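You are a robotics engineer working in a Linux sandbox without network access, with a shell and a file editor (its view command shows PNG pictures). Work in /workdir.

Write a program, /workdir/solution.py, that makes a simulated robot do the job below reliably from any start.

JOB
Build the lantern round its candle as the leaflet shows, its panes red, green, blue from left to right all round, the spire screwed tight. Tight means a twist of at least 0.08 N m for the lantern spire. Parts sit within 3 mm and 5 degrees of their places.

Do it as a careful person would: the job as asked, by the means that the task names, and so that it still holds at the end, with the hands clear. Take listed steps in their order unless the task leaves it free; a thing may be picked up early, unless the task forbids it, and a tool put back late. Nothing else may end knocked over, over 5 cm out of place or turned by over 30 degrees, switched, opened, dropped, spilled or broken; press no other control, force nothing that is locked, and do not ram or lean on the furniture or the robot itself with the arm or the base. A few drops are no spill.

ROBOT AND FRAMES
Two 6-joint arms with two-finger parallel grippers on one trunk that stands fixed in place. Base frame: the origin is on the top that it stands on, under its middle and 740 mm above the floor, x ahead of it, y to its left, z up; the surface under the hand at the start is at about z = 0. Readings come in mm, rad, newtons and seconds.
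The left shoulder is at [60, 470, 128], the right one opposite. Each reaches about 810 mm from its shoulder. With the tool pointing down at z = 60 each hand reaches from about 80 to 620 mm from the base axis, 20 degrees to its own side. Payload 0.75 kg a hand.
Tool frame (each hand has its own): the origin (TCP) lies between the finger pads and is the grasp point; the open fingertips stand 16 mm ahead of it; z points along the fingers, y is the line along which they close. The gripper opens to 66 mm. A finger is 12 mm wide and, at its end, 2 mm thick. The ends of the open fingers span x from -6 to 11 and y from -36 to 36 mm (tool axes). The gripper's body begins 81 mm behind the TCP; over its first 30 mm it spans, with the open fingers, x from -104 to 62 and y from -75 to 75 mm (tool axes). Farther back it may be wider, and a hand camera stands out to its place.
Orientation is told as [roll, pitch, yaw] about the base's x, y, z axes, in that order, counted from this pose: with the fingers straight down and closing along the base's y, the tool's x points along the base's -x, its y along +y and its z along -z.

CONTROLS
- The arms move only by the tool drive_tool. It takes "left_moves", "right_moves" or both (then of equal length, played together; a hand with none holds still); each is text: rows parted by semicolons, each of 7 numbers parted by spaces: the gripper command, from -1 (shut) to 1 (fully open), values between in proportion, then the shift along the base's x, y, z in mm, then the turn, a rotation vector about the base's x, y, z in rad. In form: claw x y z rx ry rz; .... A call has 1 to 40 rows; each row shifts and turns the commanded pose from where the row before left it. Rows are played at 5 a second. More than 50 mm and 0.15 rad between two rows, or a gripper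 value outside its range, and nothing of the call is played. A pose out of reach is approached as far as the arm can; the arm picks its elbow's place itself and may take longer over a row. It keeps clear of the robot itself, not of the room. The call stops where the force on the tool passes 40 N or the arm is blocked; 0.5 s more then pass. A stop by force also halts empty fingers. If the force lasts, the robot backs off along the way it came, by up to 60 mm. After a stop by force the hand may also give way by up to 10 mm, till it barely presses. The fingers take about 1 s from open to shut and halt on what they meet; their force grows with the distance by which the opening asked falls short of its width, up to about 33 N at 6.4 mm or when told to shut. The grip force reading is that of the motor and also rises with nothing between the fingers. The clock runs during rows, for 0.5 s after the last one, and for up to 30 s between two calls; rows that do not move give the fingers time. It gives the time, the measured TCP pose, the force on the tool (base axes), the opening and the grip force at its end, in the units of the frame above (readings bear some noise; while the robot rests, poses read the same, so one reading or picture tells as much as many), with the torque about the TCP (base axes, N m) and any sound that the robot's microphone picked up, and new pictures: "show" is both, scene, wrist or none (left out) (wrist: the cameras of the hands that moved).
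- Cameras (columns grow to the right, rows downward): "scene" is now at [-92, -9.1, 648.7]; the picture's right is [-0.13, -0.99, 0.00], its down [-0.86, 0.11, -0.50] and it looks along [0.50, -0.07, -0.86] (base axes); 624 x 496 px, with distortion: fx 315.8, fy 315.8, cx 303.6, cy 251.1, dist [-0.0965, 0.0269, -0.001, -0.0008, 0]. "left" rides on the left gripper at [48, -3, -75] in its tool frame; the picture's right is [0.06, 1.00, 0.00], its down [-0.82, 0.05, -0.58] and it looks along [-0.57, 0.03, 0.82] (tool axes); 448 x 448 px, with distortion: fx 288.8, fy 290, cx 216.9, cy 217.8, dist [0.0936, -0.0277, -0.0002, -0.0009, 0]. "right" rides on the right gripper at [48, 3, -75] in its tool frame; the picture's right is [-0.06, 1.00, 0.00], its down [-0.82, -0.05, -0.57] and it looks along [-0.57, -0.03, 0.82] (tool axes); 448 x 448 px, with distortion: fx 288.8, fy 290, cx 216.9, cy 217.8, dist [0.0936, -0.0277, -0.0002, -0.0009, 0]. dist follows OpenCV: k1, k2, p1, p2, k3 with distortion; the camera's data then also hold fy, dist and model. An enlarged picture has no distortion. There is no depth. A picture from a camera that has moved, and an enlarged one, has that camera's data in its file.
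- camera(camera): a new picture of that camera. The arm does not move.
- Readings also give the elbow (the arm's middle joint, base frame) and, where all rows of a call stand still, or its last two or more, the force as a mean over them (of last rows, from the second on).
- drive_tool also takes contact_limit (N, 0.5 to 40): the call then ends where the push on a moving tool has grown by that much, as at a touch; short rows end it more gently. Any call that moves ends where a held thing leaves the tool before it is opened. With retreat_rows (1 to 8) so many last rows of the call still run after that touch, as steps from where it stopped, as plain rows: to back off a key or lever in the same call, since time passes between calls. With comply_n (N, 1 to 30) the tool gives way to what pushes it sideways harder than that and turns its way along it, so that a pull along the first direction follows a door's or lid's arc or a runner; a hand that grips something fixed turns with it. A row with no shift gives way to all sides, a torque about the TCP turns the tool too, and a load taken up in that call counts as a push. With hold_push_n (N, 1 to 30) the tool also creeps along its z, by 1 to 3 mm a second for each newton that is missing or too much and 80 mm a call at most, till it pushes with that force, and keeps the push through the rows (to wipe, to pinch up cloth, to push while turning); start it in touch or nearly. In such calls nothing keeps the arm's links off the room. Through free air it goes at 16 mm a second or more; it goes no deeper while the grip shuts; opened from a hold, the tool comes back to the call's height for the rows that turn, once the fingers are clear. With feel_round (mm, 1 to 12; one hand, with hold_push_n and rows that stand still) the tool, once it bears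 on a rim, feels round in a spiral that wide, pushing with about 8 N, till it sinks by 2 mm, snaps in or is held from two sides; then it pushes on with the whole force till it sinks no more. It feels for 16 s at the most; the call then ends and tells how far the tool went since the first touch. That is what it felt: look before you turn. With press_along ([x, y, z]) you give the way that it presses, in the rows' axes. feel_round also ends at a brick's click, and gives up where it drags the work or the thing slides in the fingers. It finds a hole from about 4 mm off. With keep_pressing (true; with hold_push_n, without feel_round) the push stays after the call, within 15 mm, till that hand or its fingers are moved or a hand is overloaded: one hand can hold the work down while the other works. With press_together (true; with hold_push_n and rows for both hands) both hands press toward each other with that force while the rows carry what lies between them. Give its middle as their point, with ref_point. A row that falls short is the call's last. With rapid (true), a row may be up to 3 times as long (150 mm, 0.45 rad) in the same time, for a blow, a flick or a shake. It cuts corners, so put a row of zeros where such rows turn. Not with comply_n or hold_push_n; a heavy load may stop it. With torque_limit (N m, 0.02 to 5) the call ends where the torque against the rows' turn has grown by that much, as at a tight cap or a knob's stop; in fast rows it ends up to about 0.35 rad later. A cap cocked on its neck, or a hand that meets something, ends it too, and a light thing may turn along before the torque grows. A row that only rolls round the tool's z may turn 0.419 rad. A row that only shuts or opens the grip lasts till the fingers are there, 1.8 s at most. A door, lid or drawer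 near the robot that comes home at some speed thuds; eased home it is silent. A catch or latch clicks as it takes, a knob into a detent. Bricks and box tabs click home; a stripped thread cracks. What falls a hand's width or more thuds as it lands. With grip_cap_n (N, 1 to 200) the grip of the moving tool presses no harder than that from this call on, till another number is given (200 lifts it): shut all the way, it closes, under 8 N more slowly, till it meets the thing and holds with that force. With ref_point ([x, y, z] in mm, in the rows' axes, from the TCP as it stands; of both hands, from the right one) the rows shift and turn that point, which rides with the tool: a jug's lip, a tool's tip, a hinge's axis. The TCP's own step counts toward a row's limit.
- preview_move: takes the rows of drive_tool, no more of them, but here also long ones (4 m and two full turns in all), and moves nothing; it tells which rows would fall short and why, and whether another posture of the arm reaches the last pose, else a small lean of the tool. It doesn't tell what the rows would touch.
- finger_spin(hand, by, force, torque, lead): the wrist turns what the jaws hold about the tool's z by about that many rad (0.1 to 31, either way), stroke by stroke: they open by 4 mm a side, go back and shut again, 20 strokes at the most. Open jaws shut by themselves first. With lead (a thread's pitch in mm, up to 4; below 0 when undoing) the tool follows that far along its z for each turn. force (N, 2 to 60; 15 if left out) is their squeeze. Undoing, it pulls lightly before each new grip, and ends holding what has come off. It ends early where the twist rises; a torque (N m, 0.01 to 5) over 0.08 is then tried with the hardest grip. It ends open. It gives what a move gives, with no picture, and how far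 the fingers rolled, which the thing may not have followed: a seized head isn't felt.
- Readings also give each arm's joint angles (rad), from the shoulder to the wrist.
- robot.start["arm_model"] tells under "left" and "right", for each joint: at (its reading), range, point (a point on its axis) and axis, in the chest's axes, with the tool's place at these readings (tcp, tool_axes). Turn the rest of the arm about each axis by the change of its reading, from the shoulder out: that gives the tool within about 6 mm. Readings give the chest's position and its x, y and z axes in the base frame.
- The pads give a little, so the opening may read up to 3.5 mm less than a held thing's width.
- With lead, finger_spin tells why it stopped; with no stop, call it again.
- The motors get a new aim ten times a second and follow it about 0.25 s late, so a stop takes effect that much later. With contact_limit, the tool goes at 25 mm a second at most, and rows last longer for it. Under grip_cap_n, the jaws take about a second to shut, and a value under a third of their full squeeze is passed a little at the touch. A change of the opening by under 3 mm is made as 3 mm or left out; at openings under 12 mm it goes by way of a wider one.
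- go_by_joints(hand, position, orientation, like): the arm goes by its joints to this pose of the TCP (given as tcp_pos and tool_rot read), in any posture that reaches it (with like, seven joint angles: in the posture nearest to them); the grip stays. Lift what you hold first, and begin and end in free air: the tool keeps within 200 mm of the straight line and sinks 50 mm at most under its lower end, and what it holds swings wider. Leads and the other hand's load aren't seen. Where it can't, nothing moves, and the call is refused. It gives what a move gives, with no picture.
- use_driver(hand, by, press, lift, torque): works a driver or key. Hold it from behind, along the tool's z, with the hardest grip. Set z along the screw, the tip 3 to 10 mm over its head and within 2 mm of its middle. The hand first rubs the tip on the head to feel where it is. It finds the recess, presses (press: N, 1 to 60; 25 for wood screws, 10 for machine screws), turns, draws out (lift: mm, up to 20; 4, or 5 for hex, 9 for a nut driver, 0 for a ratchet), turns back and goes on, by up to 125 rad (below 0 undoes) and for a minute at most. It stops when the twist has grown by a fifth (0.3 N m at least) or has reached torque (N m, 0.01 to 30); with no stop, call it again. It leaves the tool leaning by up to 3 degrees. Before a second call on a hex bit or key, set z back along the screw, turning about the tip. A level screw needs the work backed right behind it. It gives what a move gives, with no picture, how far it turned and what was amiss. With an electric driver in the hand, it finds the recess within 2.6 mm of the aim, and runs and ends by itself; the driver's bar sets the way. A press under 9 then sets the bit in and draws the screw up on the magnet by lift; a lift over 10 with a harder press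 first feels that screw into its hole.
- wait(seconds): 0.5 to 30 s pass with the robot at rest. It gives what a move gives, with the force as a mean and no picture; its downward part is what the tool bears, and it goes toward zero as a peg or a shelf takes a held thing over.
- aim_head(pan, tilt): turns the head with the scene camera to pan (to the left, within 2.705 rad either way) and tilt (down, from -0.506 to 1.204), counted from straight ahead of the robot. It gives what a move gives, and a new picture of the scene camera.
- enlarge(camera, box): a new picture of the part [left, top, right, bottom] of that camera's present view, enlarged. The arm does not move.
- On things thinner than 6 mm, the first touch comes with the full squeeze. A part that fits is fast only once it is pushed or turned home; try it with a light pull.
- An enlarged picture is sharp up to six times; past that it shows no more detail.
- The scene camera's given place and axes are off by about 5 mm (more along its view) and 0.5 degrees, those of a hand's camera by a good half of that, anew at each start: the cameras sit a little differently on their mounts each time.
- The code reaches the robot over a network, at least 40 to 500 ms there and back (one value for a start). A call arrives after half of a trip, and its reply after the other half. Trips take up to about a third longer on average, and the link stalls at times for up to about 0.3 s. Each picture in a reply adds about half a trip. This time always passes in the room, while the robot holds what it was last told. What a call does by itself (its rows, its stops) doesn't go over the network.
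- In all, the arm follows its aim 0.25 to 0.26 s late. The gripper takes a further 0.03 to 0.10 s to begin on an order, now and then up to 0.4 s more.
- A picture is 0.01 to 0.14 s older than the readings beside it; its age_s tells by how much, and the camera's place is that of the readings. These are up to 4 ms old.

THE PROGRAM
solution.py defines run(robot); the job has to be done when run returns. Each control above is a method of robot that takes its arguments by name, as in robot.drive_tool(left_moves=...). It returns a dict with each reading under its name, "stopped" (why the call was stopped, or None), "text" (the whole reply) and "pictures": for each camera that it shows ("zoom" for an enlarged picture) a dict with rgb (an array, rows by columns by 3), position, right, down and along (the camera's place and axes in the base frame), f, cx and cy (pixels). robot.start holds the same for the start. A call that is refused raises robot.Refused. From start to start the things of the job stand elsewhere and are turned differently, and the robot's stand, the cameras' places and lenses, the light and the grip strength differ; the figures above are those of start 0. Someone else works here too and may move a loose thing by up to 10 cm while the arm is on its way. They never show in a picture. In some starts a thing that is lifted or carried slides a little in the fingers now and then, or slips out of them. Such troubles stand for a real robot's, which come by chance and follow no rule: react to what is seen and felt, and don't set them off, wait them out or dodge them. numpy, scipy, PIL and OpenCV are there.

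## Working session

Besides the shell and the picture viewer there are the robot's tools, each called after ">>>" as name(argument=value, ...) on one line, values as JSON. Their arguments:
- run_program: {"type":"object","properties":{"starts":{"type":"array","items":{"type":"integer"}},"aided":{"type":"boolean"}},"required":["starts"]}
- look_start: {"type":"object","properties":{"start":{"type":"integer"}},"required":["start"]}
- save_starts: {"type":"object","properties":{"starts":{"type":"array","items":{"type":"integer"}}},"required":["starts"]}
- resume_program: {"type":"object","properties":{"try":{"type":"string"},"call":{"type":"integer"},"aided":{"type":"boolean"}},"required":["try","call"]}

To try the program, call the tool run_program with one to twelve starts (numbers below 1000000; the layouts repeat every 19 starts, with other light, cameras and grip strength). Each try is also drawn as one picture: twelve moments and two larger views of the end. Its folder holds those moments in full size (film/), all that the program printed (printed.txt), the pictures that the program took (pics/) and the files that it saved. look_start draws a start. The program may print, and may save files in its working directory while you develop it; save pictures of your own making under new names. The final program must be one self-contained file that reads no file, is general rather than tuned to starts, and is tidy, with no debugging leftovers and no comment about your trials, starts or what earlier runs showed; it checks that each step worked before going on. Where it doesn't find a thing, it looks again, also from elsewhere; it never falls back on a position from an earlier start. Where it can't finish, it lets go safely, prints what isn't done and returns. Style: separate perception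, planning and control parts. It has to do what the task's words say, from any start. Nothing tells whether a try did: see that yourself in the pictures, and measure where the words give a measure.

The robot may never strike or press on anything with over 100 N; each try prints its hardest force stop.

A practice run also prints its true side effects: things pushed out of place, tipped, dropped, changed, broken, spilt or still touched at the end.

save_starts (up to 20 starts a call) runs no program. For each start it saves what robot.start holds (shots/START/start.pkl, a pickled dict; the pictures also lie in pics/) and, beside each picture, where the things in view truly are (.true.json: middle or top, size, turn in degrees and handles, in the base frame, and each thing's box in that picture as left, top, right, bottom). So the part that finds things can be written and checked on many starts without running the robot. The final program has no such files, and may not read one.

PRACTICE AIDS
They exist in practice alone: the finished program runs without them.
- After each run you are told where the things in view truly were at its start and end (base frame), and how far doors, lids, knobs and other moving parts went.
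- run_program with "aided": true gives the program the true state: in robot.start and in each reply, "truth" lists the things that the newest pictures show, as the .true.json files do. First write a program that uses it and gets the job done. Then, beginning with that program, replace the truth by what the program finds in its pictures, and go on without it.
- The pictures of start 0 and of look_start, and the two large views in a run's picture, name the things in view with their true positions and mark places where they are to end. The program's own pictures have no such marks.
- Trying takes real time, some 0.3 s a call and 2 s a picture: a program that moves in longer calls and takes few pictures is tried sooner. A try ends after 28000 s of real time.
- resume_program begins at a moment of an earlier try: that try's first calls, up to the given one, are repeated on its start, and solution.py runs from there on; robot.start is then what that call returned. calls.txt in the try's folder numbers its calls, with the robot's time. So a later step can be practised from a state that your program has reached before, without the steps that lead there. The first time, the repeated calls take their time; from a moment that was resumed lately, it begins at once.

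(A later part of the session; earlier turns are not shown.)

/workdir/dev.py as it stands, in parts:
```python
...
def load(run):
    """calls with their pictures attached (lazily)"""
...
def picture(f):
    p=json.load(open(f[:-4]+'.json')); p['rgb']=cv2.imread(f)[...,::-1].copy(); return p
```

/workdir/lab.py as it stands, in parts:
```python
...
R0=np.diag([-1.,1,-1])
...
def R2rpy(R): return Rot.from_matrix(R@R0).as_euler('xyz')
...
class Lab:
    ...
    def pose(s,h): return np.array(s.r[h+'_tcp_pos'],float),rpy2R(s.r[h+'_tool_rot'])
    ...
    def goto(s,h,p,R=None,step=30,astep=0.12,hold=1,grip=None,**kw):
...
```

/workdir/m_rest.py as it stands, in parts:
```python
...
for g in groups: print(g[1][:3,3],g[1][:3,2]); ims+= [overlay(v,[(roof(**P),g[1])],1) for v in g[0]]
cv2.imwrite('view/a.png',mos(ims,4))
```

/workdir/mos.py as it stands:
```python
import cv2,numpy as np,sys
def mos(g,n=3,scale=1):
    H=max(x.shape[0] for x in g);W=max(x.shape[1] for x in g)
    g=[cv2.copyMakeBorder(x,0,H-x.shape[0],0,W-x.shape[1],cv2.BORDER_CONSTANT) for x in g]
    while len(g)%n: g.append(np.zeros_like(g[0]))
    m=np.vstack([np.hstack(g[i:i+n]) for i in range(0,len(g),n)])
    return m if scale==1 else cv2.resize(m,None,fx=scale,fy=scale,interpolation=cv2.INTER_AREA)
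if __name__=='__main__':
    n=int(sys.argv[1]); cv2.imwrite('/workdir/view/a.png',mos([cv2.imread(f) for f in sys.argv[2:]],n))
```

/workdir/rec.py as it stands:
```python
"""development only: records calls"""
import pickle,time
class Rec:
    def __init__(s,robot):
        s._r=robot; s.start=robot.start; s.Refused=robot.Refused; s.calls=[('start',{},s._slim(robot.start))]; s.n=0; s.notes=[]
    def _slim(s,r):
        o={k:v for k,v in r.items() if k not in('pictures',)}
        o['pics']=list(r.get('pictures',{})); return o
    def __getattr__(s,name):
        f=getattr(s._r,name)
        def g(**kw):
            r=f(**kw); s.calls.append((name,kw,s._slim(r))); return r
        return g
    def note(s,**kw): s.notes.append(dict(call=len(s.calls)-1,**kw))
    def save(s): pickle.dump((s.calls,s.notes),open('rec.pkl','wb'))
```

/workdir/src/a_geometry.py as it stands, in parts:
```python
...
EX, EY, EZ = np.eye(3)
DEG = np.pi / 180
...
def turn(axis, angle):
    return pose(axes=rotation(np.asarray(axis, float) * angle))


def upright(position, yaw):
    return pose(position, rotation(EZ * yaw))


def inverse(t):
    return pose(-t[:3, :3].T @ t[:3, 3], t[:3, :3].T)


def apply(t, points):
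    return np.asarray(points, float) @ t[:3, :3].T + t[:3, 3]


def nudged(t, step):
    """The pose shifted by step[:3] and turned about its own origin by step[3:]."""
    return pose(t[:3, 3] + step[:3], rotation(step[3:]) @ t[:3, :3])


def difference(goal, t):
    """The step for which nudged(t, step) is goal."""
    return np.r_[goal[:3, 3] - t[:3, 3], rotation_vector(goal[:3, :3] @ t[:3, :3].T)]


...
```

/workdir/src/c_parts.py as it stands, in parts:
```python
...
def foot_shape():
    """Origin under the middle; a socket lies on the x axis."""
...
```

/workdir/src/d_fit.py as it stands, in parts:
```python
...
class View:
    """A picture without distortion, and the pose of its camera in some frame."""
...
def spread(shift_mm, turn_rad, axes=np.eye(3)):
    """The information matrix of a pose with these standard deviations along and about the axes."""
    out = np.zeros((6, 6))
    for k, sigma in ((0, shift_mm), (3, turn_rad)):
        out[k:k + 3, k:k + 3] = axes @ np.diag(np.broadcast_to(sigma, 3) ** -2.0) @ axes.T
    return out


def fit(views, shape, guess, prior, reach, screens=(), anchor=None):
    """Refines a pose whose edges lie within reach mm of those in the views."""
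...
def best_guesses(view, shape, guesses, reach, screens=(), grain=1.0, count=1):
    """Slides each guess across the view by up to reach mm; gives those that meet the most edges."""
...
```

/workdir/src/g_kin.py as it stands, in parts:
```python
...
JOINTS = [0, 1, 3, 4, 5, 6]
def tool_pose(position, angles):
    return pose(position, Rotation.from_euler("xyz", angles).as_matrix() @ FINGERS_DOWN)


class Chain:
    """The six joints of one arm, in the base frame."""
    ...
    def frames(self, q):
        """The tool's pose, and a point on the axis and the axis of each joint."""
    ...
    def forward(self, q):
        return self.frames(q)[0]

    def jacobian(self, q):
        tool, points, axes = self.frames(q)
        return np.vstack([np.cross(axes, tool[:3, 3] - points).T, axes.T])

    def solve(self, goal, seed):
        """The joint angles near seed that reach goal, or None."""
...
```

```bash
cd /workdir; cat > t3.py <<'EOF'
from dev import *
from g_kin import *
calls,notes=load(5)
for i,(n,kw,r) in enumerate(calls[1:],1):
    ex=[l for l in r['text'].split('\n') if not l.startswith(('left_','right_','time_s','chest','head pan','left joints allow','right joints allow'))]
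    if n=='drive_tool' and (ex or r['stopped']): print(i,r['stopped'],ex)
st,out=pickle.load(open('id5.pkl','rb'))
np.set_printoptions(precision=0)
for n in out:
    if n['kind']=='look' and (n['side']=='right' or n['call']<36): print(n['call'],n['side'],np.round(n['q']*100),(n['qr']-n['q'])*1000,difference(n['T'],n['cmd'])*[1,1,1,1e3,1e3,1e3])
EOF
python3 t3.py | cut -c1-400
```

```text
33 None ['left hand out of reach, approached as far as the arm can: row 7 (row 7: the arm is stretched; short by 3.0 mm and 0.052 rad)']
41 None ['left hand out of reach, approached as far as the arm can: row 4 (row 4: joint 6 at its end (1 is at the shoulder); short by 3.0 mm and 0.052 rad)']
3 left [128.  57.  65.   2. 189.  10.] [-8. -3. -7. 17. 11.  3.] [ 0.  2.  4. -3. 16.  5.]
5 left [105.  39. 110.  29. 162.  19.] [-2. 24.  1. 12.  6. -0.] [ -1.  -1. -11.  21.  26.  -1.]
7 left [ 125.   37.  119.    5.  156. -124.] [ -7.  45. -45.  20.  55.   3.] [-0. -1. -7. 46. 36.  7.]
9 left [ 130.   69.   67.  -11.  185. -155.] [ -5.  35. -75.  14.  73.  -3.] [-1.  2.  4. 27. 24.  6.]
11 left [134.  57.  89.  -0. 164.  87.] [-3. 21. 16.  1. -9. -8.] [  1.   0. -16.  27.   7.  -6.]
13 left [ 121.   38.  116.   -7.  135. -160.] [ -7.  51. -41.  17.  57. -14.] [  0.   0. -15.  59.  38.  -4.]
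15 left [129.  42.  93.  -0. 181.  53.] [ -9.  11.  26.   6. -17. -10.] [  3.  -0. -13.  17.  12.  -3.]
17 left [130.  29. 140. -19. 137. 107.] [-3. 13. 15. -1. -8. -9.] [  1.   2. -10.  21.   5.  -8.]
19 left [122.  60.  83.  -5. 173. -59.] [-10.  -5.   3.  22.  12.  -7.] [-0.  3.  1.  2. 24.  0.]
21 left [ 106.   22.  145.   13.  133. -170.] [ -9.  46. -38.  13.  58.  -6.] [ 1.  1. -9. 50. 43. -4.]
23 left [128.  16. 134.  -4. 165.  70.] [ -8.   2.  21.   2.  -9. -11.] [ 2.  3. -7. 13.  7. -3.]
25 left [131.  39. 111.  -2. 146.  54.] [-10. -23.  22.  11.   5.  -8.] [ 1.  7.  4.  1. 11.  2.]
27 left [117.  40. 107.   4. 165.  91.] [ -2. -30.  39.  -6. -22.  -6.] [ -0.   5.   3. -10. -11.  -3.]
29 left [ 114.   36.  122.    7.  140. -133.] [-14.  21. -24.  23.  49. -12.] [ 0.  4. -3. 32. 38. -2.]
31 left [ 128.   72.   67.   -3.  177. -112.] [-16.   3. -10.  29.  30. -18.] [ 1.  5.  1. 14. 35. -7.]
33 left [106.  63.  68.  35. 166. 120.] [  125.   275.  -424.  -186.   395. -1590.] [  -34.     5.   -39.   -97.  -302. -1693.]
35 left [124.  37. 120.   3. 156.  58.] [  186.    89.    58.  -279.    41. -1496.] [  -32.     6.   -50.   344.   -29. -1688.]
353 right [128.   0. 159.  -3. 156.  89.] [ -6. -15.  10.   0.   5.  -4.] [ 1. -5.  2.  0.  0. -2.]
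355 right [ 87.  22. 140.  28. 159. -19.] [-7. -6.  1. 11. 10. -1.] [-1. -2.  3.  4. 12. -4.]
357 right [111.  12. 149.   1. 153. -27.] [ -9.  31. -18.  18.  16.  -0.] [  2.   3.  -7. -18.  29.  -9.]
359 right [112.   9. 139.  23. 169. 137.] [  4.  26.  -8. -15.   7.   4.] [  3.   2.  -8. -31.  -3.  -0.]
361 right [103.  -2. 159.  -2. 151.   2.] [ -7.  21.  -8.  15.   8. -10.] [  1.   2.  -5. -10.  23.   3.]
363 right [133.  32. 126. -24. 161.  89.] [ -4. -20.  28.   3. -14.  -6.] [-0. -5.  0.  4.  2.  5.]
365 right [134.  23. 134.   0. 153. 108.] [  2.  23.   2. -13.   3.   2.] [  2.   0. -10. -30.  -7.  -0.]
367 right [143.  39. 107.  -9. 150. 179.] [  4.  -1.  -2. -14.  14.   2.] [  1.  -3.   1. -13. -11.  -2.]
369 right [108.  26. 132.   0. 160. -56.] [-8. 30. -4. 19.  3. -4.] [  1.   2. -12. -17.  31.  -5.]
371 right [114.  19. 153.  -5. 126.   5.] [-11.  21.   7.  16.  -3. -20.] [  2.  -1. -11. -17.  22.   6.]
373 right [137.  39.  95.  -2. 176. 201.] [  6.   4.  -7. -21.  18.   1.] [  1.  -2.   0. -19. -17.  -0.]
375 right [124.  58.  79.   8. 182.  86.] [  3. -17.  29.  -5. -12.  -1.] [-1. -3. -0. -1. -5.  2.]
377 right [ 99.  15. 140.  -2. 156. -39.] [-7. 32. -8. 14. 11. -7.] [  1.   2. -11. -21.  30.  -0.]
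379 right [  77.   44.  121.   44.  152. -178.] [ -4.   7. -11.  -0.  33.   7.] [ -1.  -4.   0. -20.  21.   4.]
381 right [124.  26. 145.  -0. 140.  49.] [ -9. -15.  34.   4. -18. -10.] [ 1. -6. -4. -0.  4.  1.]
383 right [100.  44.  98.  13. 193. -69.] [ -8. -11.  16.  14.   1.   3.] [-1. -3.  1.  2. 15. -9.]
385 right [107.  12. 150.  -3. 149.   5.] [-15.  20.   1.  14.   2. -16.] [  3.  -1.  -8. -14.  24.  -0.]
387 right [125.  37. 126.   5. 143. 108.] [ -3. -19.  33.  -7. -14.  -1.] [ 1. -6. -1. -3. -7. -2.]
389 right [ 99.   6. 149.   0. 154. -13.] [ -9.  20.   4.  16.  -3. -11.] [ 1.  1. -9. -9. 24.  2.]
391 right [131.  29. 141. -31. 141. -33.] [-11. -13.  15.  19.   9. -11.] [-0. -7.  0. -8. 21. -6.]
393 right [119.  23. 149.  -2. 140.  69.] [-2. 21.  8. -5. -3. -7.] [  1.  -1. -11. -26.   5.   7.]
395 right [144.  14. 155.  -9. 138.  36.] [-10.  19.   6.   9.  -2.  -8.] [  2.  -1. -10. -22.  11.  -4.]
397 right [126.  29. 132.   2. 153. -81.] [-11.  -6.   7.  18.  14.  -7.] [-0. -5.  1. -8. 21. -4.]
399 right [ 132.   49.   79.  -25.  193. -140.] [-17.  10. -22.  18.  30.  -7.] [  3.  -4.   1. -13.  24. -12.]
401 right [ 107.   58.   91.    0.  166. -115.] [ -9.   4. -16.  10.  24. -15.] [ 1. -3.  3. -6. 15.  7.]
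403 right [  80.   38.  121.   38.  149. -174.] [-10.  52. -33.   4.  37.  -3.] [  5.  -1. -15. -35.  40.   7.]
405 right [134.  35. 119.  -3. 163.   5.] [-14. -12.  16.  15.  -4. -16.] [ 3. -4.  1.  3. 15.  3.]
407 right [ 100.   16.  137.   18.  140. -164.] [-13.  43. -27.   9.  45.  -8.] [  4.  -1. -11. -45.  38.   4.]
409 right [121.  21. 149.   2. 147. -17.] [-15. -12.  -1.  13.   2. -17.] [ 3. -2.  5. 15.  8.  1.]
411 right [ 101.   15.  147.   19.  149. -202.] [ -5.  27. -27.  -2.  45.   0.] [  1.  -2.  -3. -38.  23.   3.]
```

```bash
cd /workdir; cat > t4.py <<'EOF'
from dev import *
from g_kin import *
from scipy.optimize import least_squares
import matplotlib; matplotlib.use('Agg')
import matplotlib.pyplot as plt
st,out=pickle.load(open('id5.pkl','rb'))
fig,ax=plt.subplots(4,6,figsize=(19,11))
for si,side in enumerate(('left','right')):
    ch=Chain(st,side)
    g=[n for n in out if n['side']==side and 'cam' in n and n['sup']>0.7]
    C=inverse(g[0]['T'])@g[0]['rep']
    Cs=np.array([difference(inverse(n['T'])@n['rep'],C) for n in g]); print('cam in tool sd',Cs.std(0)*[1,1,1,57,57,57]); C=nudged(C,-Cs.mean(0)); print(C)
    for n in g: n['qr']=ch.solve(n['rep']@inverse(C),n['qj'])
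    look=[n for n in g if n['kind']=='look']
    def grav(q):
        T,p,a=ch.frames(q)
        com=[(p[1]+p[2])/2,(p[2]+p[4])/2,apply(T,[0,0,-110])];m=[0.8,0.9,1.0]
        return np.array([0,sum(mm*np.cross(c-p[1],[0,0,-9.8e-3])@a[1] for c,mm in zip(com,m)),sum(mm*np.cross(c-p[2],[0,0,-9.8e-3])@a[2] for c,mm in zip(com[1:],m[1:])),*[np.cross(com[2]-p[j],[0,0,-9.8e-3])@a[j] for j in(3,4,5)]])
    for n in g: n['g']=grav(n['qr'])
    def model(x,n): return nudged(np.eye(4),np.r_[x[12:14],0,0,0,x[14]/1e3])@ch.forward(n['qr']+x[:6]/1e3+x[15:21]*n['g']/1e3)@nudged(C,x[6:12]*[1,1,1,1e-3,1e-3,1e-3])
    def res(x): return np.r_[np.concatenate([difference(n['cam'],model(x,n))*[1,1,1,200,200,200] for n in look]),x/np.r_[[50]*6,3,3,3,6,6,6,.4,.4,5,[30]*6]*.3]
    x=least_squares(res,np.zeros(21),loss='soft_l1',f_scale=0.5).x
    print(side,len(look),'off',x[:6],'cam',x[6:12],'foot',x[12:15],'sag',x[15:]); r=res(x)[:-21].reshape(-1,6); print('res sd',r.std(0))
    W=nudged(np.eye(4),np.r_[x[12:14],0,0,0,x[14]/1e3]);C2=nudged(C,x[6:12]*[1,1,1,1e-3,1e-3,1e-3])
    for n in g: n['qt']=ch.solve(inverse(W)@n['cam']@inverse(C2),n['qr'])
    for j in range(6):
        ax[si,j].plot([n['g'][j] if j not in(0,5) else n['qr'][j] for n in look],[(n['qt']-n['qr'])[j]*1e3 for n in look],'.')
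        if side=='left':
            s=[n for n in g if n.get('j')==j]
            q0=s[0]['q'][j];qr0=s[0]['qj'][j]
            ax[2,j].plot([(n['q'][j]-q0)*1e3 for n in s],[(n['qj'][j]-qr0)*1e3 for n in s],'.-')
            ax[2,j].plot([(n['q'][j]-q0)*1e3 for n in s],[(n['qt'][j]-s[0]['qt'][j])*1e3 for n in s],'.-')
            s=[n for n in g if 'j' in n]
            ax[3,j].plot([(n['qt'][j]-n['qj'][j])*1e3 for n in s],'.-')
plt.tight_layout();plt.savefig('view/a.png',dpi=90)
print(np.array([n['qj'] for n in out if n.get('j')==0 and n['side']=='left'])[:,0].round(4).tolist())
EOF
python3 t4.py
```

```text
Traceback (most recent call last):
  File "/workdir/t4.py", line 4, in <module>
    import matplotlib; matplotlib.use('Agg')
    ^^^^^^^^^^^^^^^^^
ModuleNotFoundError: No module named 'matplotlib'
```

View /workdir/view/a.png

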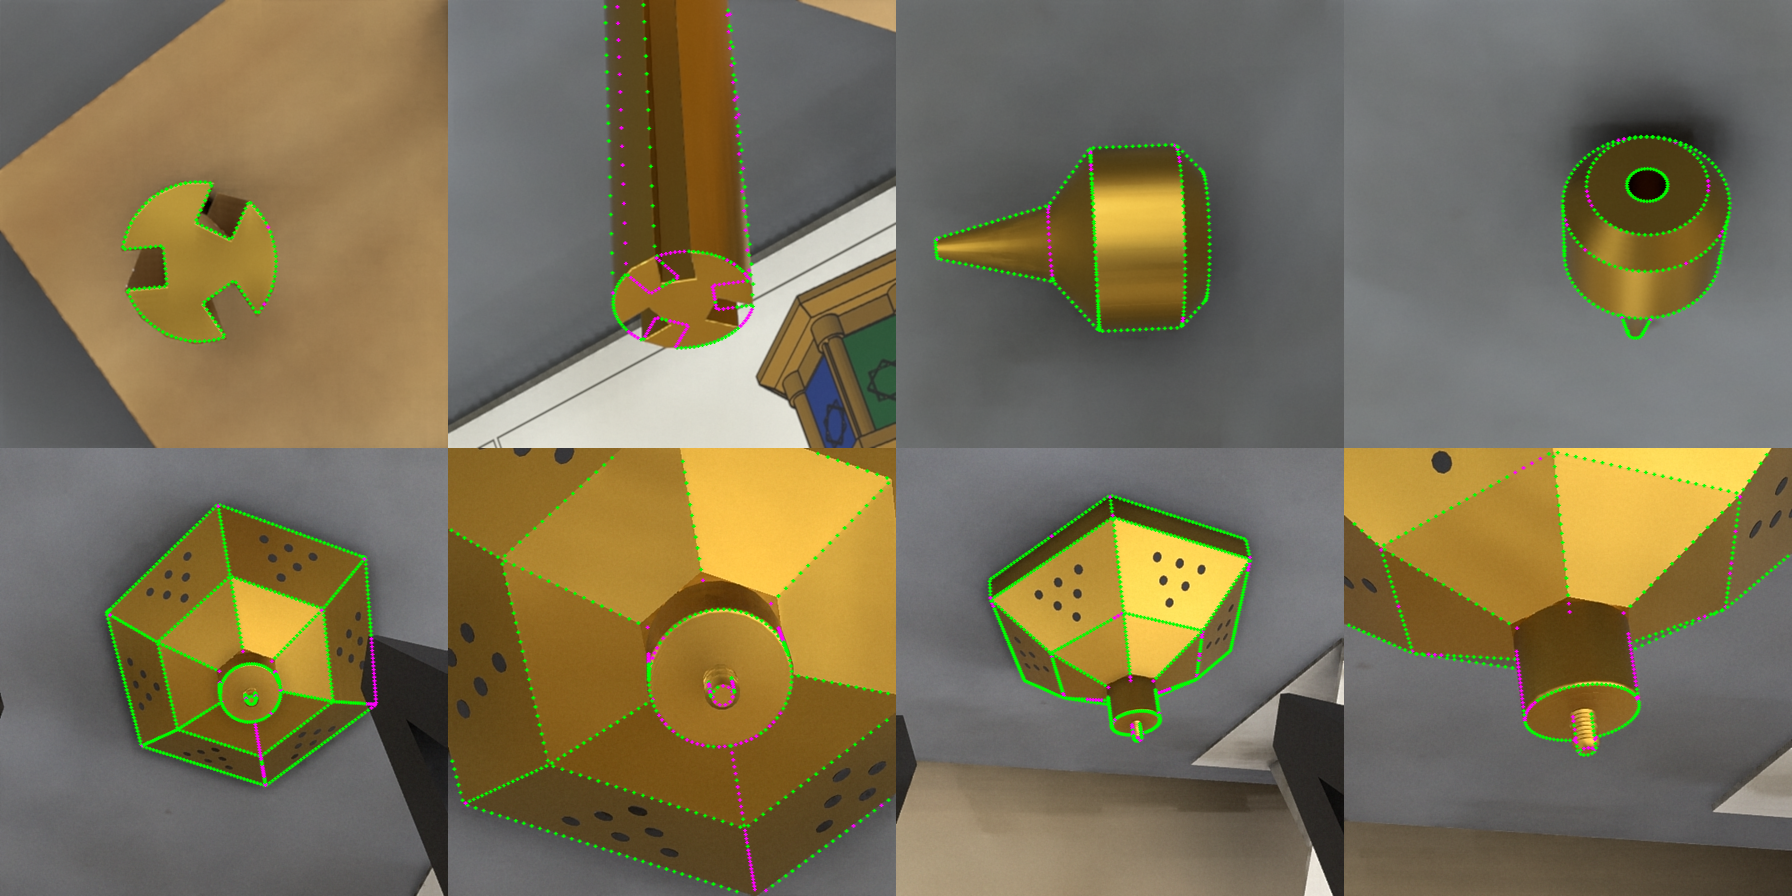

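```bash
cd /workdir; cat >> dev.py <<'EOF'
def plot(series,title='',size=(300,220),line=True):
    W,H=size; im=np.full((H,W,3),255,np.uint8)
    series=[(np.arange(len(y)) if x is None else np.array(x,float),np.array(y,float)) for x,y in series]
    X=np.concatenate([s[0] for s in series]);Y=np.concatenate([s[1] for s in series])
    x0,x1,y0,y1=X.min(),X.max()+1e-9,Y.min(),Y.max()+1e-9
    for (x,y),c in zip(series,[(200,0,0),(0,0,220),(0,150,0),(0,0,0),(200,0,200)]):
        P=np.c_[10+(x-x0)/(x1-x0)*(W-20),H-20-(y-y0)/(y1-y0)*(H-40)].astype(np.int32)
        if line: cv2.polylines(im,[P],False,c,1,cv2.LINE_AA)
        for p in P: cv2.circle(im,tuple(int(a) for a in p),2,c,-1)
    cv2.putText(im,f'{title} y {y0:.1f}..{y1:.1f}',(4,12),0,0.42,(0,0,0),1,cv2.LINE_AA);cv2.putText(im,f'x {x0:.2f}..{x1:.2f}',(4,H-4),0,0.42,(0,0,0),1,cv2.LINE_AA)
    cv2.rectangle(im,(0,0),(W-1,H-1),(128,128,128)); return im
EOF
python3 - <<'EOF'
s=open('/workdir/t4.py').read()
s=s.replace("import matplotlib; matplotlib.use('Agg')\nimport matplotlib.pyplot as plt\n","").replace("fig,ax=plt.subplots(4,6,figsize=(19,11))","ax={}")
a=s.index("        ax[si,j].plot");b=s.index("print(np.array([n['qj']")
s=s[:a]+'''        ax[si,j]=plot([([n['g'][j] if j not in(0,5) else n['qr'][j] for n in look],[(n['qt']-n['qr'])[j]*1e3 for n in look])],f'{side}{j}',line=False)
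        if side=='left':
            s=[n for n in g if n.get('j')==j]
            q0=s[0]['q'][j];qr0=s[0]['qj'][j];X=[(n['q'][j]-q0)*1e3 for n in s]
            ax[2,j]=plot([(X,[(n['qj'][j]-qr0)*1e3 for n in s]),(X,[(n['qt'][j]-s[0]['qt'][j])*1e3 for n in s])],'sweep')
            s=[n for n in g if 'j' in n]
            ax[3,j]=plot([(None,[(n['qt'][j]-n['qj'][j])*1e3 for n in s])],'true-read')
cv2.imwrite('view/a.png',mos([ax[k] for k in sorted(ax)],6))
'''+s[b:]
open('/workdir/t4.py','w').write(s)
EOF
python3 t4.py
```

```text
cam in tool sd [0.45 0.5  0.27 0.05 0.06 0.05]
[[  0.06  -0.82  -0.57  47.39]
 [  1.     0.05   0.04  -0.98]
 [ -0.    -0.57   0.82 -74.92]
 [  0.     0.     0.     1.  ]]
left 30 off [-3.1   1.04  6.77 -2.92  7.24 37.55] cam [-0.21  1.97 -0.79  1.46  0.02 -0.84] foot [-0.1  -2.18  1.52] sag [-0.   -0.18 -0.91 -3.5  -1.16 -0.05]
res sd [0.47 0.31 0.28 0.3  0.35 0.09]
cam in tool sd [0.17 0.18 0.17 0.07 0.04 0.04]
[[ -0.06  -0.82  -0.57  47.99]
 [  1.    -0.05  -0.03   2.84]
 [ -0.    -0.57   0.82 -75.31]
 [  0.     0.     0.     1.  ]]
right 23 off [ -23.24    0.98   13.72    8.53   48.9  -100.13] cam [-2.43 -0.47 -3.01 -4.56 -2.78 -0.86] foot [ 0.21 -1.46 19.42] sag [ 0.    0.25 -2.3   2.38  5.27 -0.48]
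res sd [0.49 0.51 0.63 0.64 0.29 0.16]
[1.328, 1.333, 1.337, 1.346, 1.351, 1.356, 1.363, 1.367, 1.367, 1.361, 1.358, 1.351, 1.346, 1.339, 1.33, 1.326, 1.321, 1.316, 1.309, 1.304, 1.297, 1.29, 1.285, 1.278, 1.278, 1.286, 1.292, 1.297, 1.304, 1.309, 1.316, 1.323]
```

View /workdir/view/a.png

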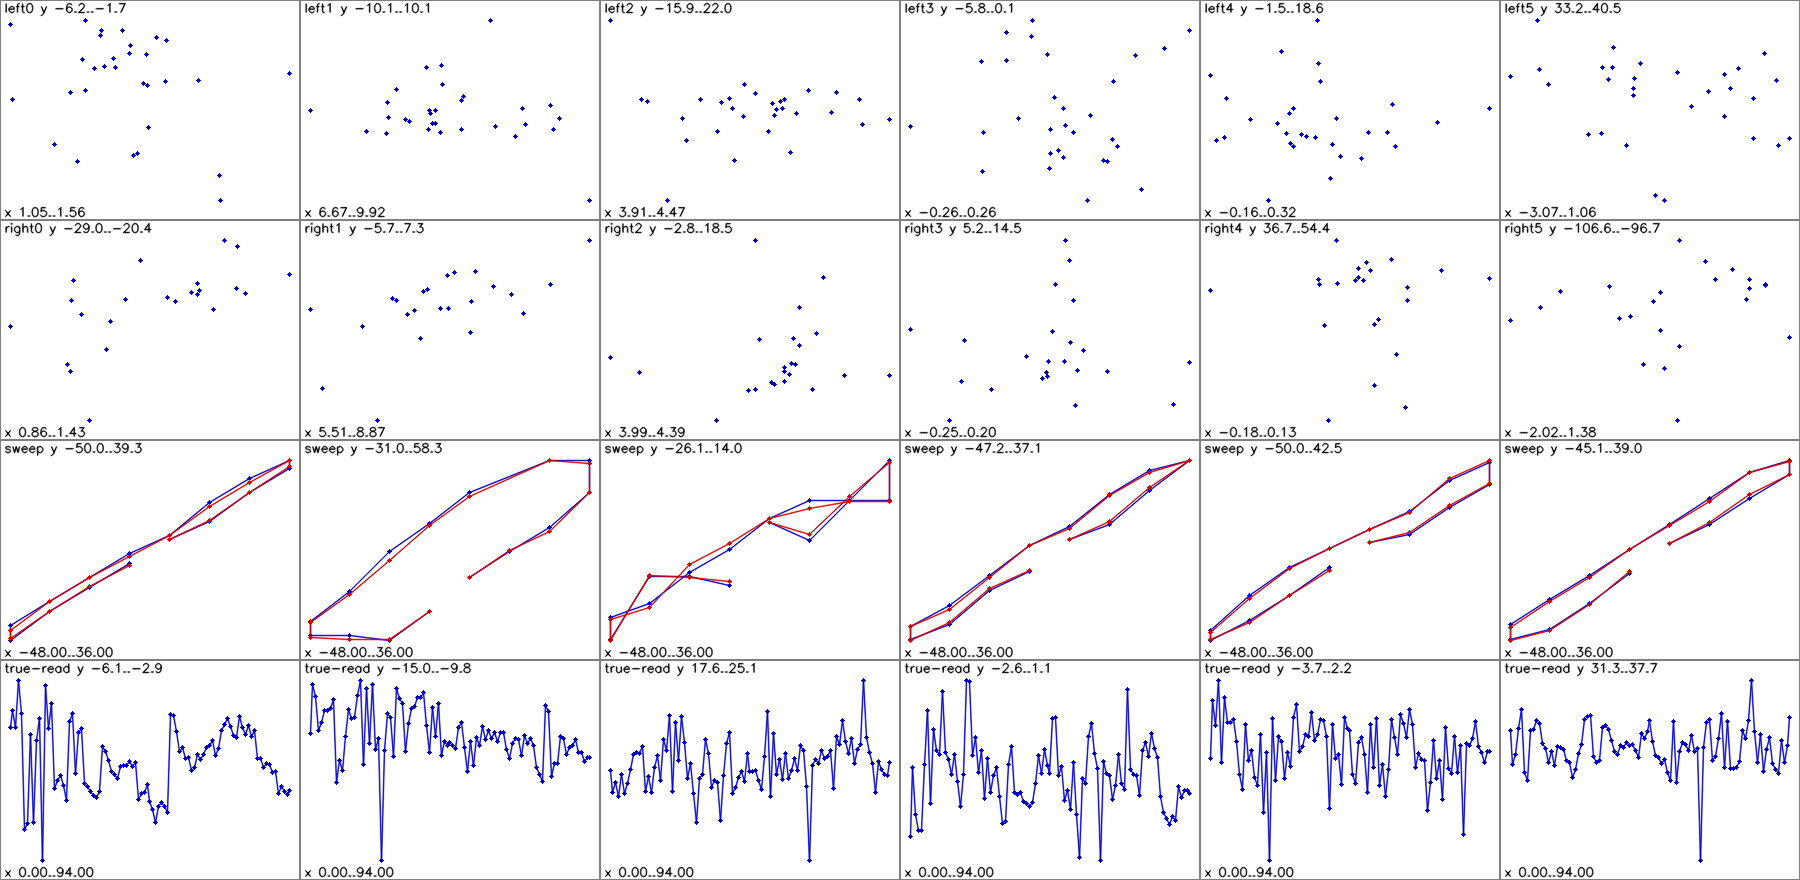

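```bash
cd /workdir
cat > t5.py <<'EOF'
from dev import *
from g_kin import *
calls,notes=load(5)
st,out=pickle.load(open('id5.pkl','rb'))
ch=Chain(st,'right'); g=[n for n in out if n['side']=='right']
for n in g:
    r=calls[n['call']][2]; J=ch.jacobian(n['qj']); J[:3]/=1e3
    n['tau']=J.T@np.r_[r['right_force'],r['right_wrist_torque']]
ims=[]
for j in range(6):
    s=[n for n in g if n['kind']=='sweep']
    e=np.array([(n['qj']-n['q'])[j]*1e3 for n in s]);t=np.array([n['tau'][j] for n in s])
    c=np.polyfit(t,e,1); print(j,c,np.std(e-np.polyval(c,t)),t.min(),t.max())
    ims.append(plot([(t,e)],str(j),line=False))
for j in range(6):
    s=[n for n in g if n.get('j')==j]
    ims.append(plot([(None,[(n['qj']-n['q'])[j]*1e3 for n in s])],str(j)))
for j in range(6):
    s=[n for n in g if n.get('j')==j]
    ims.append(plot([(None,[n['tau'][j] for n in s])],str(j)))
cv2.imwrite('view/a.png',mos(ims,6))
EOF
python3 t5.py
```

```text
0 [  0.49 -10.18] 1.6546228483041192 -0.6857297306424451 0.6656594461223511
1 [ 4.59 -0.01] 8.7739263786754 -1.2968964218092576 1.6308468397569544
2 [1.24 7.57] 2.748000311984142 -2.6152848011522893 2.966727615049557
3 [ 2.75 12.53] 2.4797018140527656 -0.2666639476658467 0.351823400873866
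4 [1.76 0.62] 3.1346459221169334 -1.8121763681809682 1.7593798111434307
5 [ 28.49 -10.5 ] 2.8140796887961983 -0.04843639253619734 0.06260937730587508
```

View /workdir/view/a.png

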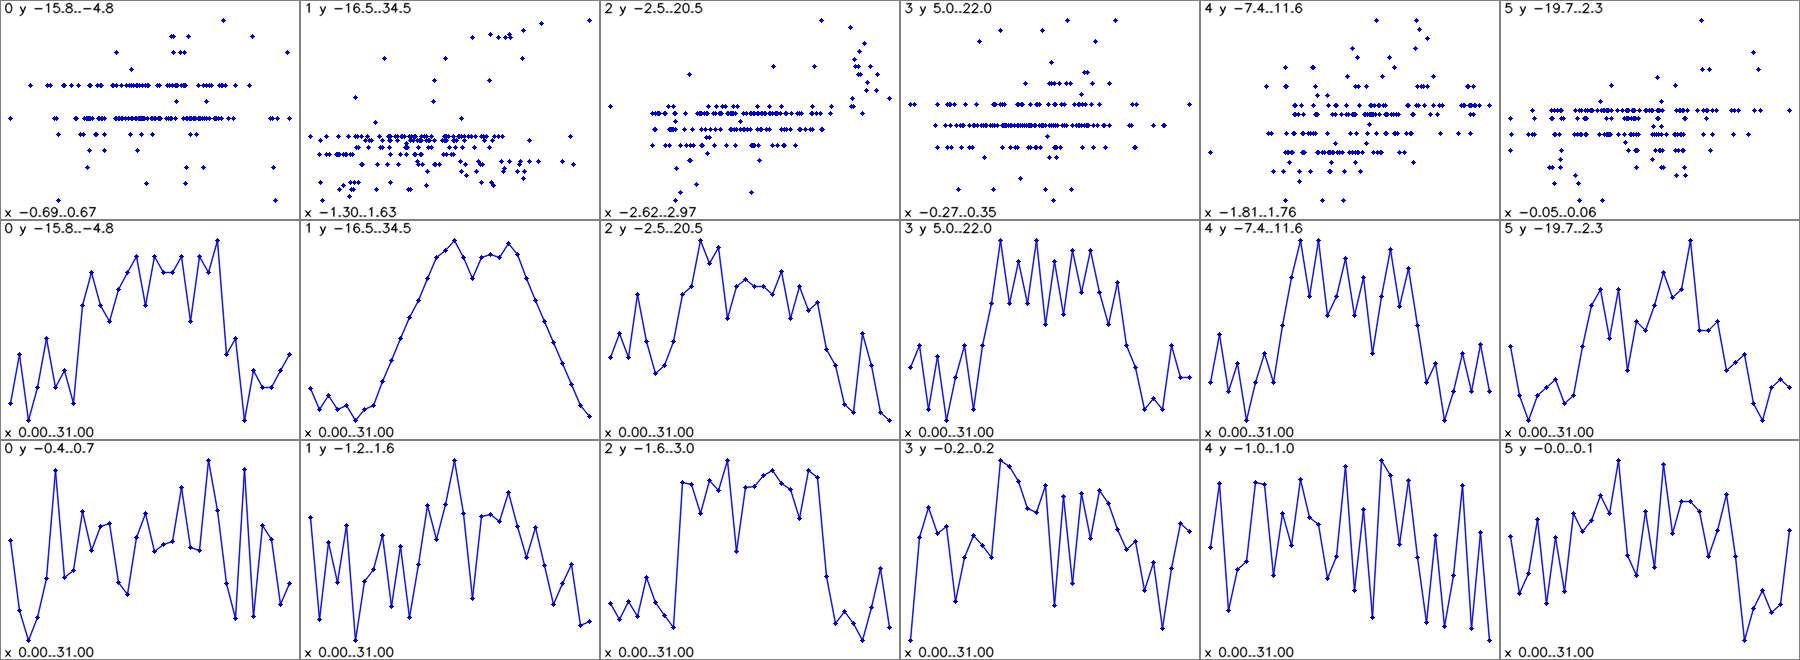

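```bash
cd /workdir; cat > solution.py <<'EOF'
import sys,time; sys.path[:0]=['/workdir','/workdir/src']
from lab import *
from rec import Rec
import g_kin as K
def run(robot):
    robot=Rec(robot)
    L=Lab(robot); rng=np.random.default_rng(1)
    F=np.array([t['centre'] for t in robot.start['truth'] if 'foot' in t['name']][0],float)
    L.goto('right',[300,-400,280])
    side='left'
    ch=K.Chain(robot.start,side)
    az=np.arctan2(F[1]-470,F[0]-60)
    R=ex([0,0,az])@R0;p=F+[0,0,130]+40*np.array([np.cos(az),np.sin(az),0])
    L.goto(side,p+[0,0,80],R)
    L.r=robot.go_by_joints(hand=side,position=list(p+[0,0,40]),orientation=list(R2rpy(R))); print(L.r['text'][-300:]); L.cmd[side]=(p+[0,0,40],R)
    L.goto(side,p,R); q=ch.solve(K.pose(p,R),np.array(L.r['left_joint angles'])[K.JOINTS])
    def path(qs,**kw):
        rows=[];T0=K.pose(*L.cmd[side])
        for qq in qs:
            T=ch.forward(qq);rows.append([1,*K.difference(T,T0)]);T0=T
        L.rows(side,rows,**kw)
    for dq in [1]*24+[-1]*24:
        q=q+dq*0.0015*np.array([1,-1,1,1,1,1]); path([q]); robot.note(q=q.copy(),kind='fine')
        robot.camera(camera=side)
    for n in (1,3,8):
        for k in range(8):
            t=q+rng.normal(0,0.003,6); w=np.array([.02,-.06,.03,.03,.03,.03])
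            path([t+w,t+w,t+w]+[t+w*(1-(i+1)/n) for i in range(n)]); robot.note(q=t,kind=f'wind{n}')
            robot.camera(camera=side)
    L.goto(side,[330,60,260],R0)
    for g in (1,0.2,-0.5,-1):
        L.rows(side,[[g,0,0,0,0,0,0]]*2); print(L.r['left_width'])
        robot.note(kind='finger'); robot.enlarge(camera=side,box=[0,0,448,448]); robot.enlarge(camera=side,box=[100,110,340,350])
    L.rows(side,[[-0.5,0,0,0,0,0,0]]*2)
    L.goto('right',[300,-90,250],ex([0,0,np.pi/2])@ex([0,-0.9,0])@R0)
    robot.note(kind='side'); robot.camera(camera='right')
    L.goto(side,[330,60,260],ex([0,0,-1.57])@R0)
    robot.note(kind='side'); robot.camera(camera='right')
    robot.save()
EOF
```

```text
(no output)
```

>>> run_program(starts=[2], aided=true)

```text
start 2: the program ran to its end; ended at 170 s after 166 calls; force stops 0; side effects: none; picture: runs/006_start2/film.png
truly, at the start (base frame, mm): lantern foot middle [211.0, 90.0, 17.0], turned 52.0 degrees; candle stub middle [458.0, 276.0, 30.0], turned 98.0 degrees; lantern post middle [340.0, 412.0, 66.0], turned -16.0 degrees; lantern post middle [324.0, 354.0, 66.0], turned -16.0 degrees; lantern post middle [308.0, 296.0, 66.0], turned -16.0 degrees; lantern post middle [397.0, 396.0, 66.0], turned -16.0 degrees; lantern post middle [381.0, 338.0, 66.0], turned -16.0 degrees; lantern post middle [365.0, 280.0, 66.0], turned -16.0 degrees; red pane middle [182.0, -171.0, 57.0], turned -112.0 degrees; green pane middle [216.0, -274.0, 57.0], turned -112.0 degrees; blue pane middle [213.0, -96.0, 57.0], turned -112.0 degrees; red pane middle [278.0, -122.0, 57.0], turned -112.0 degrees; green pane middle [151.0, -247.0, 57.0], turned -112.0 degrees; blue pane middle [247.0, -198.0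, 57.0], turned -112.0 degrees; lantern roof middle [505.0, -114.0, 40.0], turned 20.0 degrees; lantern spire middle [195.0, 354.0, 14.0], turned -179.0 degrees
truly, at the end (base frame, mm): lantern foot middle [211.0, 90.0, 17.0], turned 52.0 degrees; candle stub middle [458.0, 276.0, 30.0], turned 98.0 degrees; lantern post middle [340.0, 412.0, 66.0], turned -16.0 degrees; lantern post middle [324.0, 354.0, 66.0], turned -16.0 degrees; lantern post middle [308.0, 296.0, 66.0], turned -16.0 degrees; lantern post middle [397.0, 396.0, 66.0], turned -16.0 degrees; lantern post middle [381.0, 338.0, 66.0], turned -16.0 degrees; lantern post middle [365.0, 280.0, 66.0], turned -16.0 degrees; red pane middle [182.0, -171.0, 57.0], turned -112.0 degrees; green pane middle [216.0, -274.0, 57.0], turned -112.0 degrees; blue pane middle [213.0, -96.0, 57.0], turned -112.0 degrees; red pane middle [278.0, -122.0, 57.0], turned -112.0 degrees; green pane middle [151.0, -247.0, 57.0], turned -112.0 degrees; blue pane middle [247.0, -198.0, 57.0], turned -112.0 degrees; lantern roof middle [505.0, -114.0, 40.0], turned 20.0 degrees; lantern spire middle [195.0, 354.0, 14.0], turned -179.0 degrees
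que: [0.02, -0.12, 0.02]
right_width: 66.1
right_grip_force: 0.0
right_joint angles: [0.278, -0.326, 0.0, 1.747, -0.003, 1.742, 0.272]
right_elbow: [22.0, -481.0, 430.8]
chest position: [-0.1, -0.1, 128.1]
chest axes: [[1.0, 0.0, 0.0], [0.0, 1.0, 0.0], [0.0, 0.0, 1.0]]
head pan, tilt: [0.051, 0.969]
66.1
40.0
16.0
0.0
```

```bash
cd /workdir; cat > t6.py <<'EOF'
from dev import *
from g_kin import *
from c_parts import *
calls,notes=load(6)
st=calls[0][2]; ch=Chain(st,'left')
FOOT=foot_shape(); F=upright([211,90,0],np.radians(52+90)); out=[]; ims=[]
for n in notes:
    r=calls[n['call']][2]; nx=calls[n['call']+1]
    if 'q' not in n:
        ims+=[cv2.imread(nx[2]['files'][0])]
        if n['kind']=='finger': ims+=[cv2.imread(calls[n['call']+2][2]['files'][0])]
        continue
    T=tool_pose(r['left_tcp_pos'],r['left_tool_rot']); n['qj']=np.array(r['left_joint angles'])[JOINTS]
    v=View(picture(nx[2]['files'][0]))
    if not out: C=inverse(T)@v.camera
    G=best_guesses(v,FOOT,[F@turn(EZ,a*DEG) for a in(-6,-3,0,3,6)],40,grain=1.5)[0]
    f=fit([v],FOOT,G,spread(100,1),4); f=fit([v],FOOT,f.pose,spread(100,1),1.5)
    n['tool']=F@inverse(f.pose)@v.camera@inverse(C); n['T']=T
    if not out: W=T@inverse(n['tool'])
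    n['tool']=W@n['tool']; n['qt']=ch.solve(n['tool'],n['qj']); out.append(n)
cv2.imwrite('view/b.png',mos(ims,4))
g=[n for n in out if n['kind']=='fine']
pl=[plot([(None,[(n[k][j]-g[0][k][j])*1e3 for n in g]) for k in('q','qj','qt')],str(j),size=(600,300)) for j in range(6)]
cv2.imwrite('view/a.png',mos(pl,3))
for k in('wind1','wind3','wind8'):
    g=[n for n in out if n['kind']==k]
    e=np.array([n['qj']-n['q'] for n in g])*1e3;print(k,e.mean(0),e.std(0))
    e=np.array([apply(n['tool'],[0,0,90])-apply(ch.forward(n['q']),[0,0,90]) for n in g]);print('   tip',e.std(0))
    e=np.array([apply(n['tool'],[0,0,90])-apply(n['T'],[0,0,90]) for n in g]);print('   tip vs reading',e.std(0))
EOF
python3 t6.py
```

```text
wind1 [ 4.86  0.91 16.31  4.28  4.27  5.77] [2.34 3.39 3.54 1.81 3.46 2.89]
   tip [0.81 0.76 0.83]
   tip vs reading [0.39 0.25 0.22]
wind3 [ 2.68  1.02 16.37  3.4   4.21  1.69] [1.8  3.81 4.71 1.95 3.33 1.78]
   tip [0.43 0.96 0.43]
   tip vs reading [0.27 0.25 0.22]
wind8 [ 1.88  2.37 15.4   4.31  3.09  4.52] [1.07 1.69 2.5  2.32 2.58 2.04]
   tip [0.46 0.59 0.93]
   tip vs reading [0.18 0.23 0.28]
```

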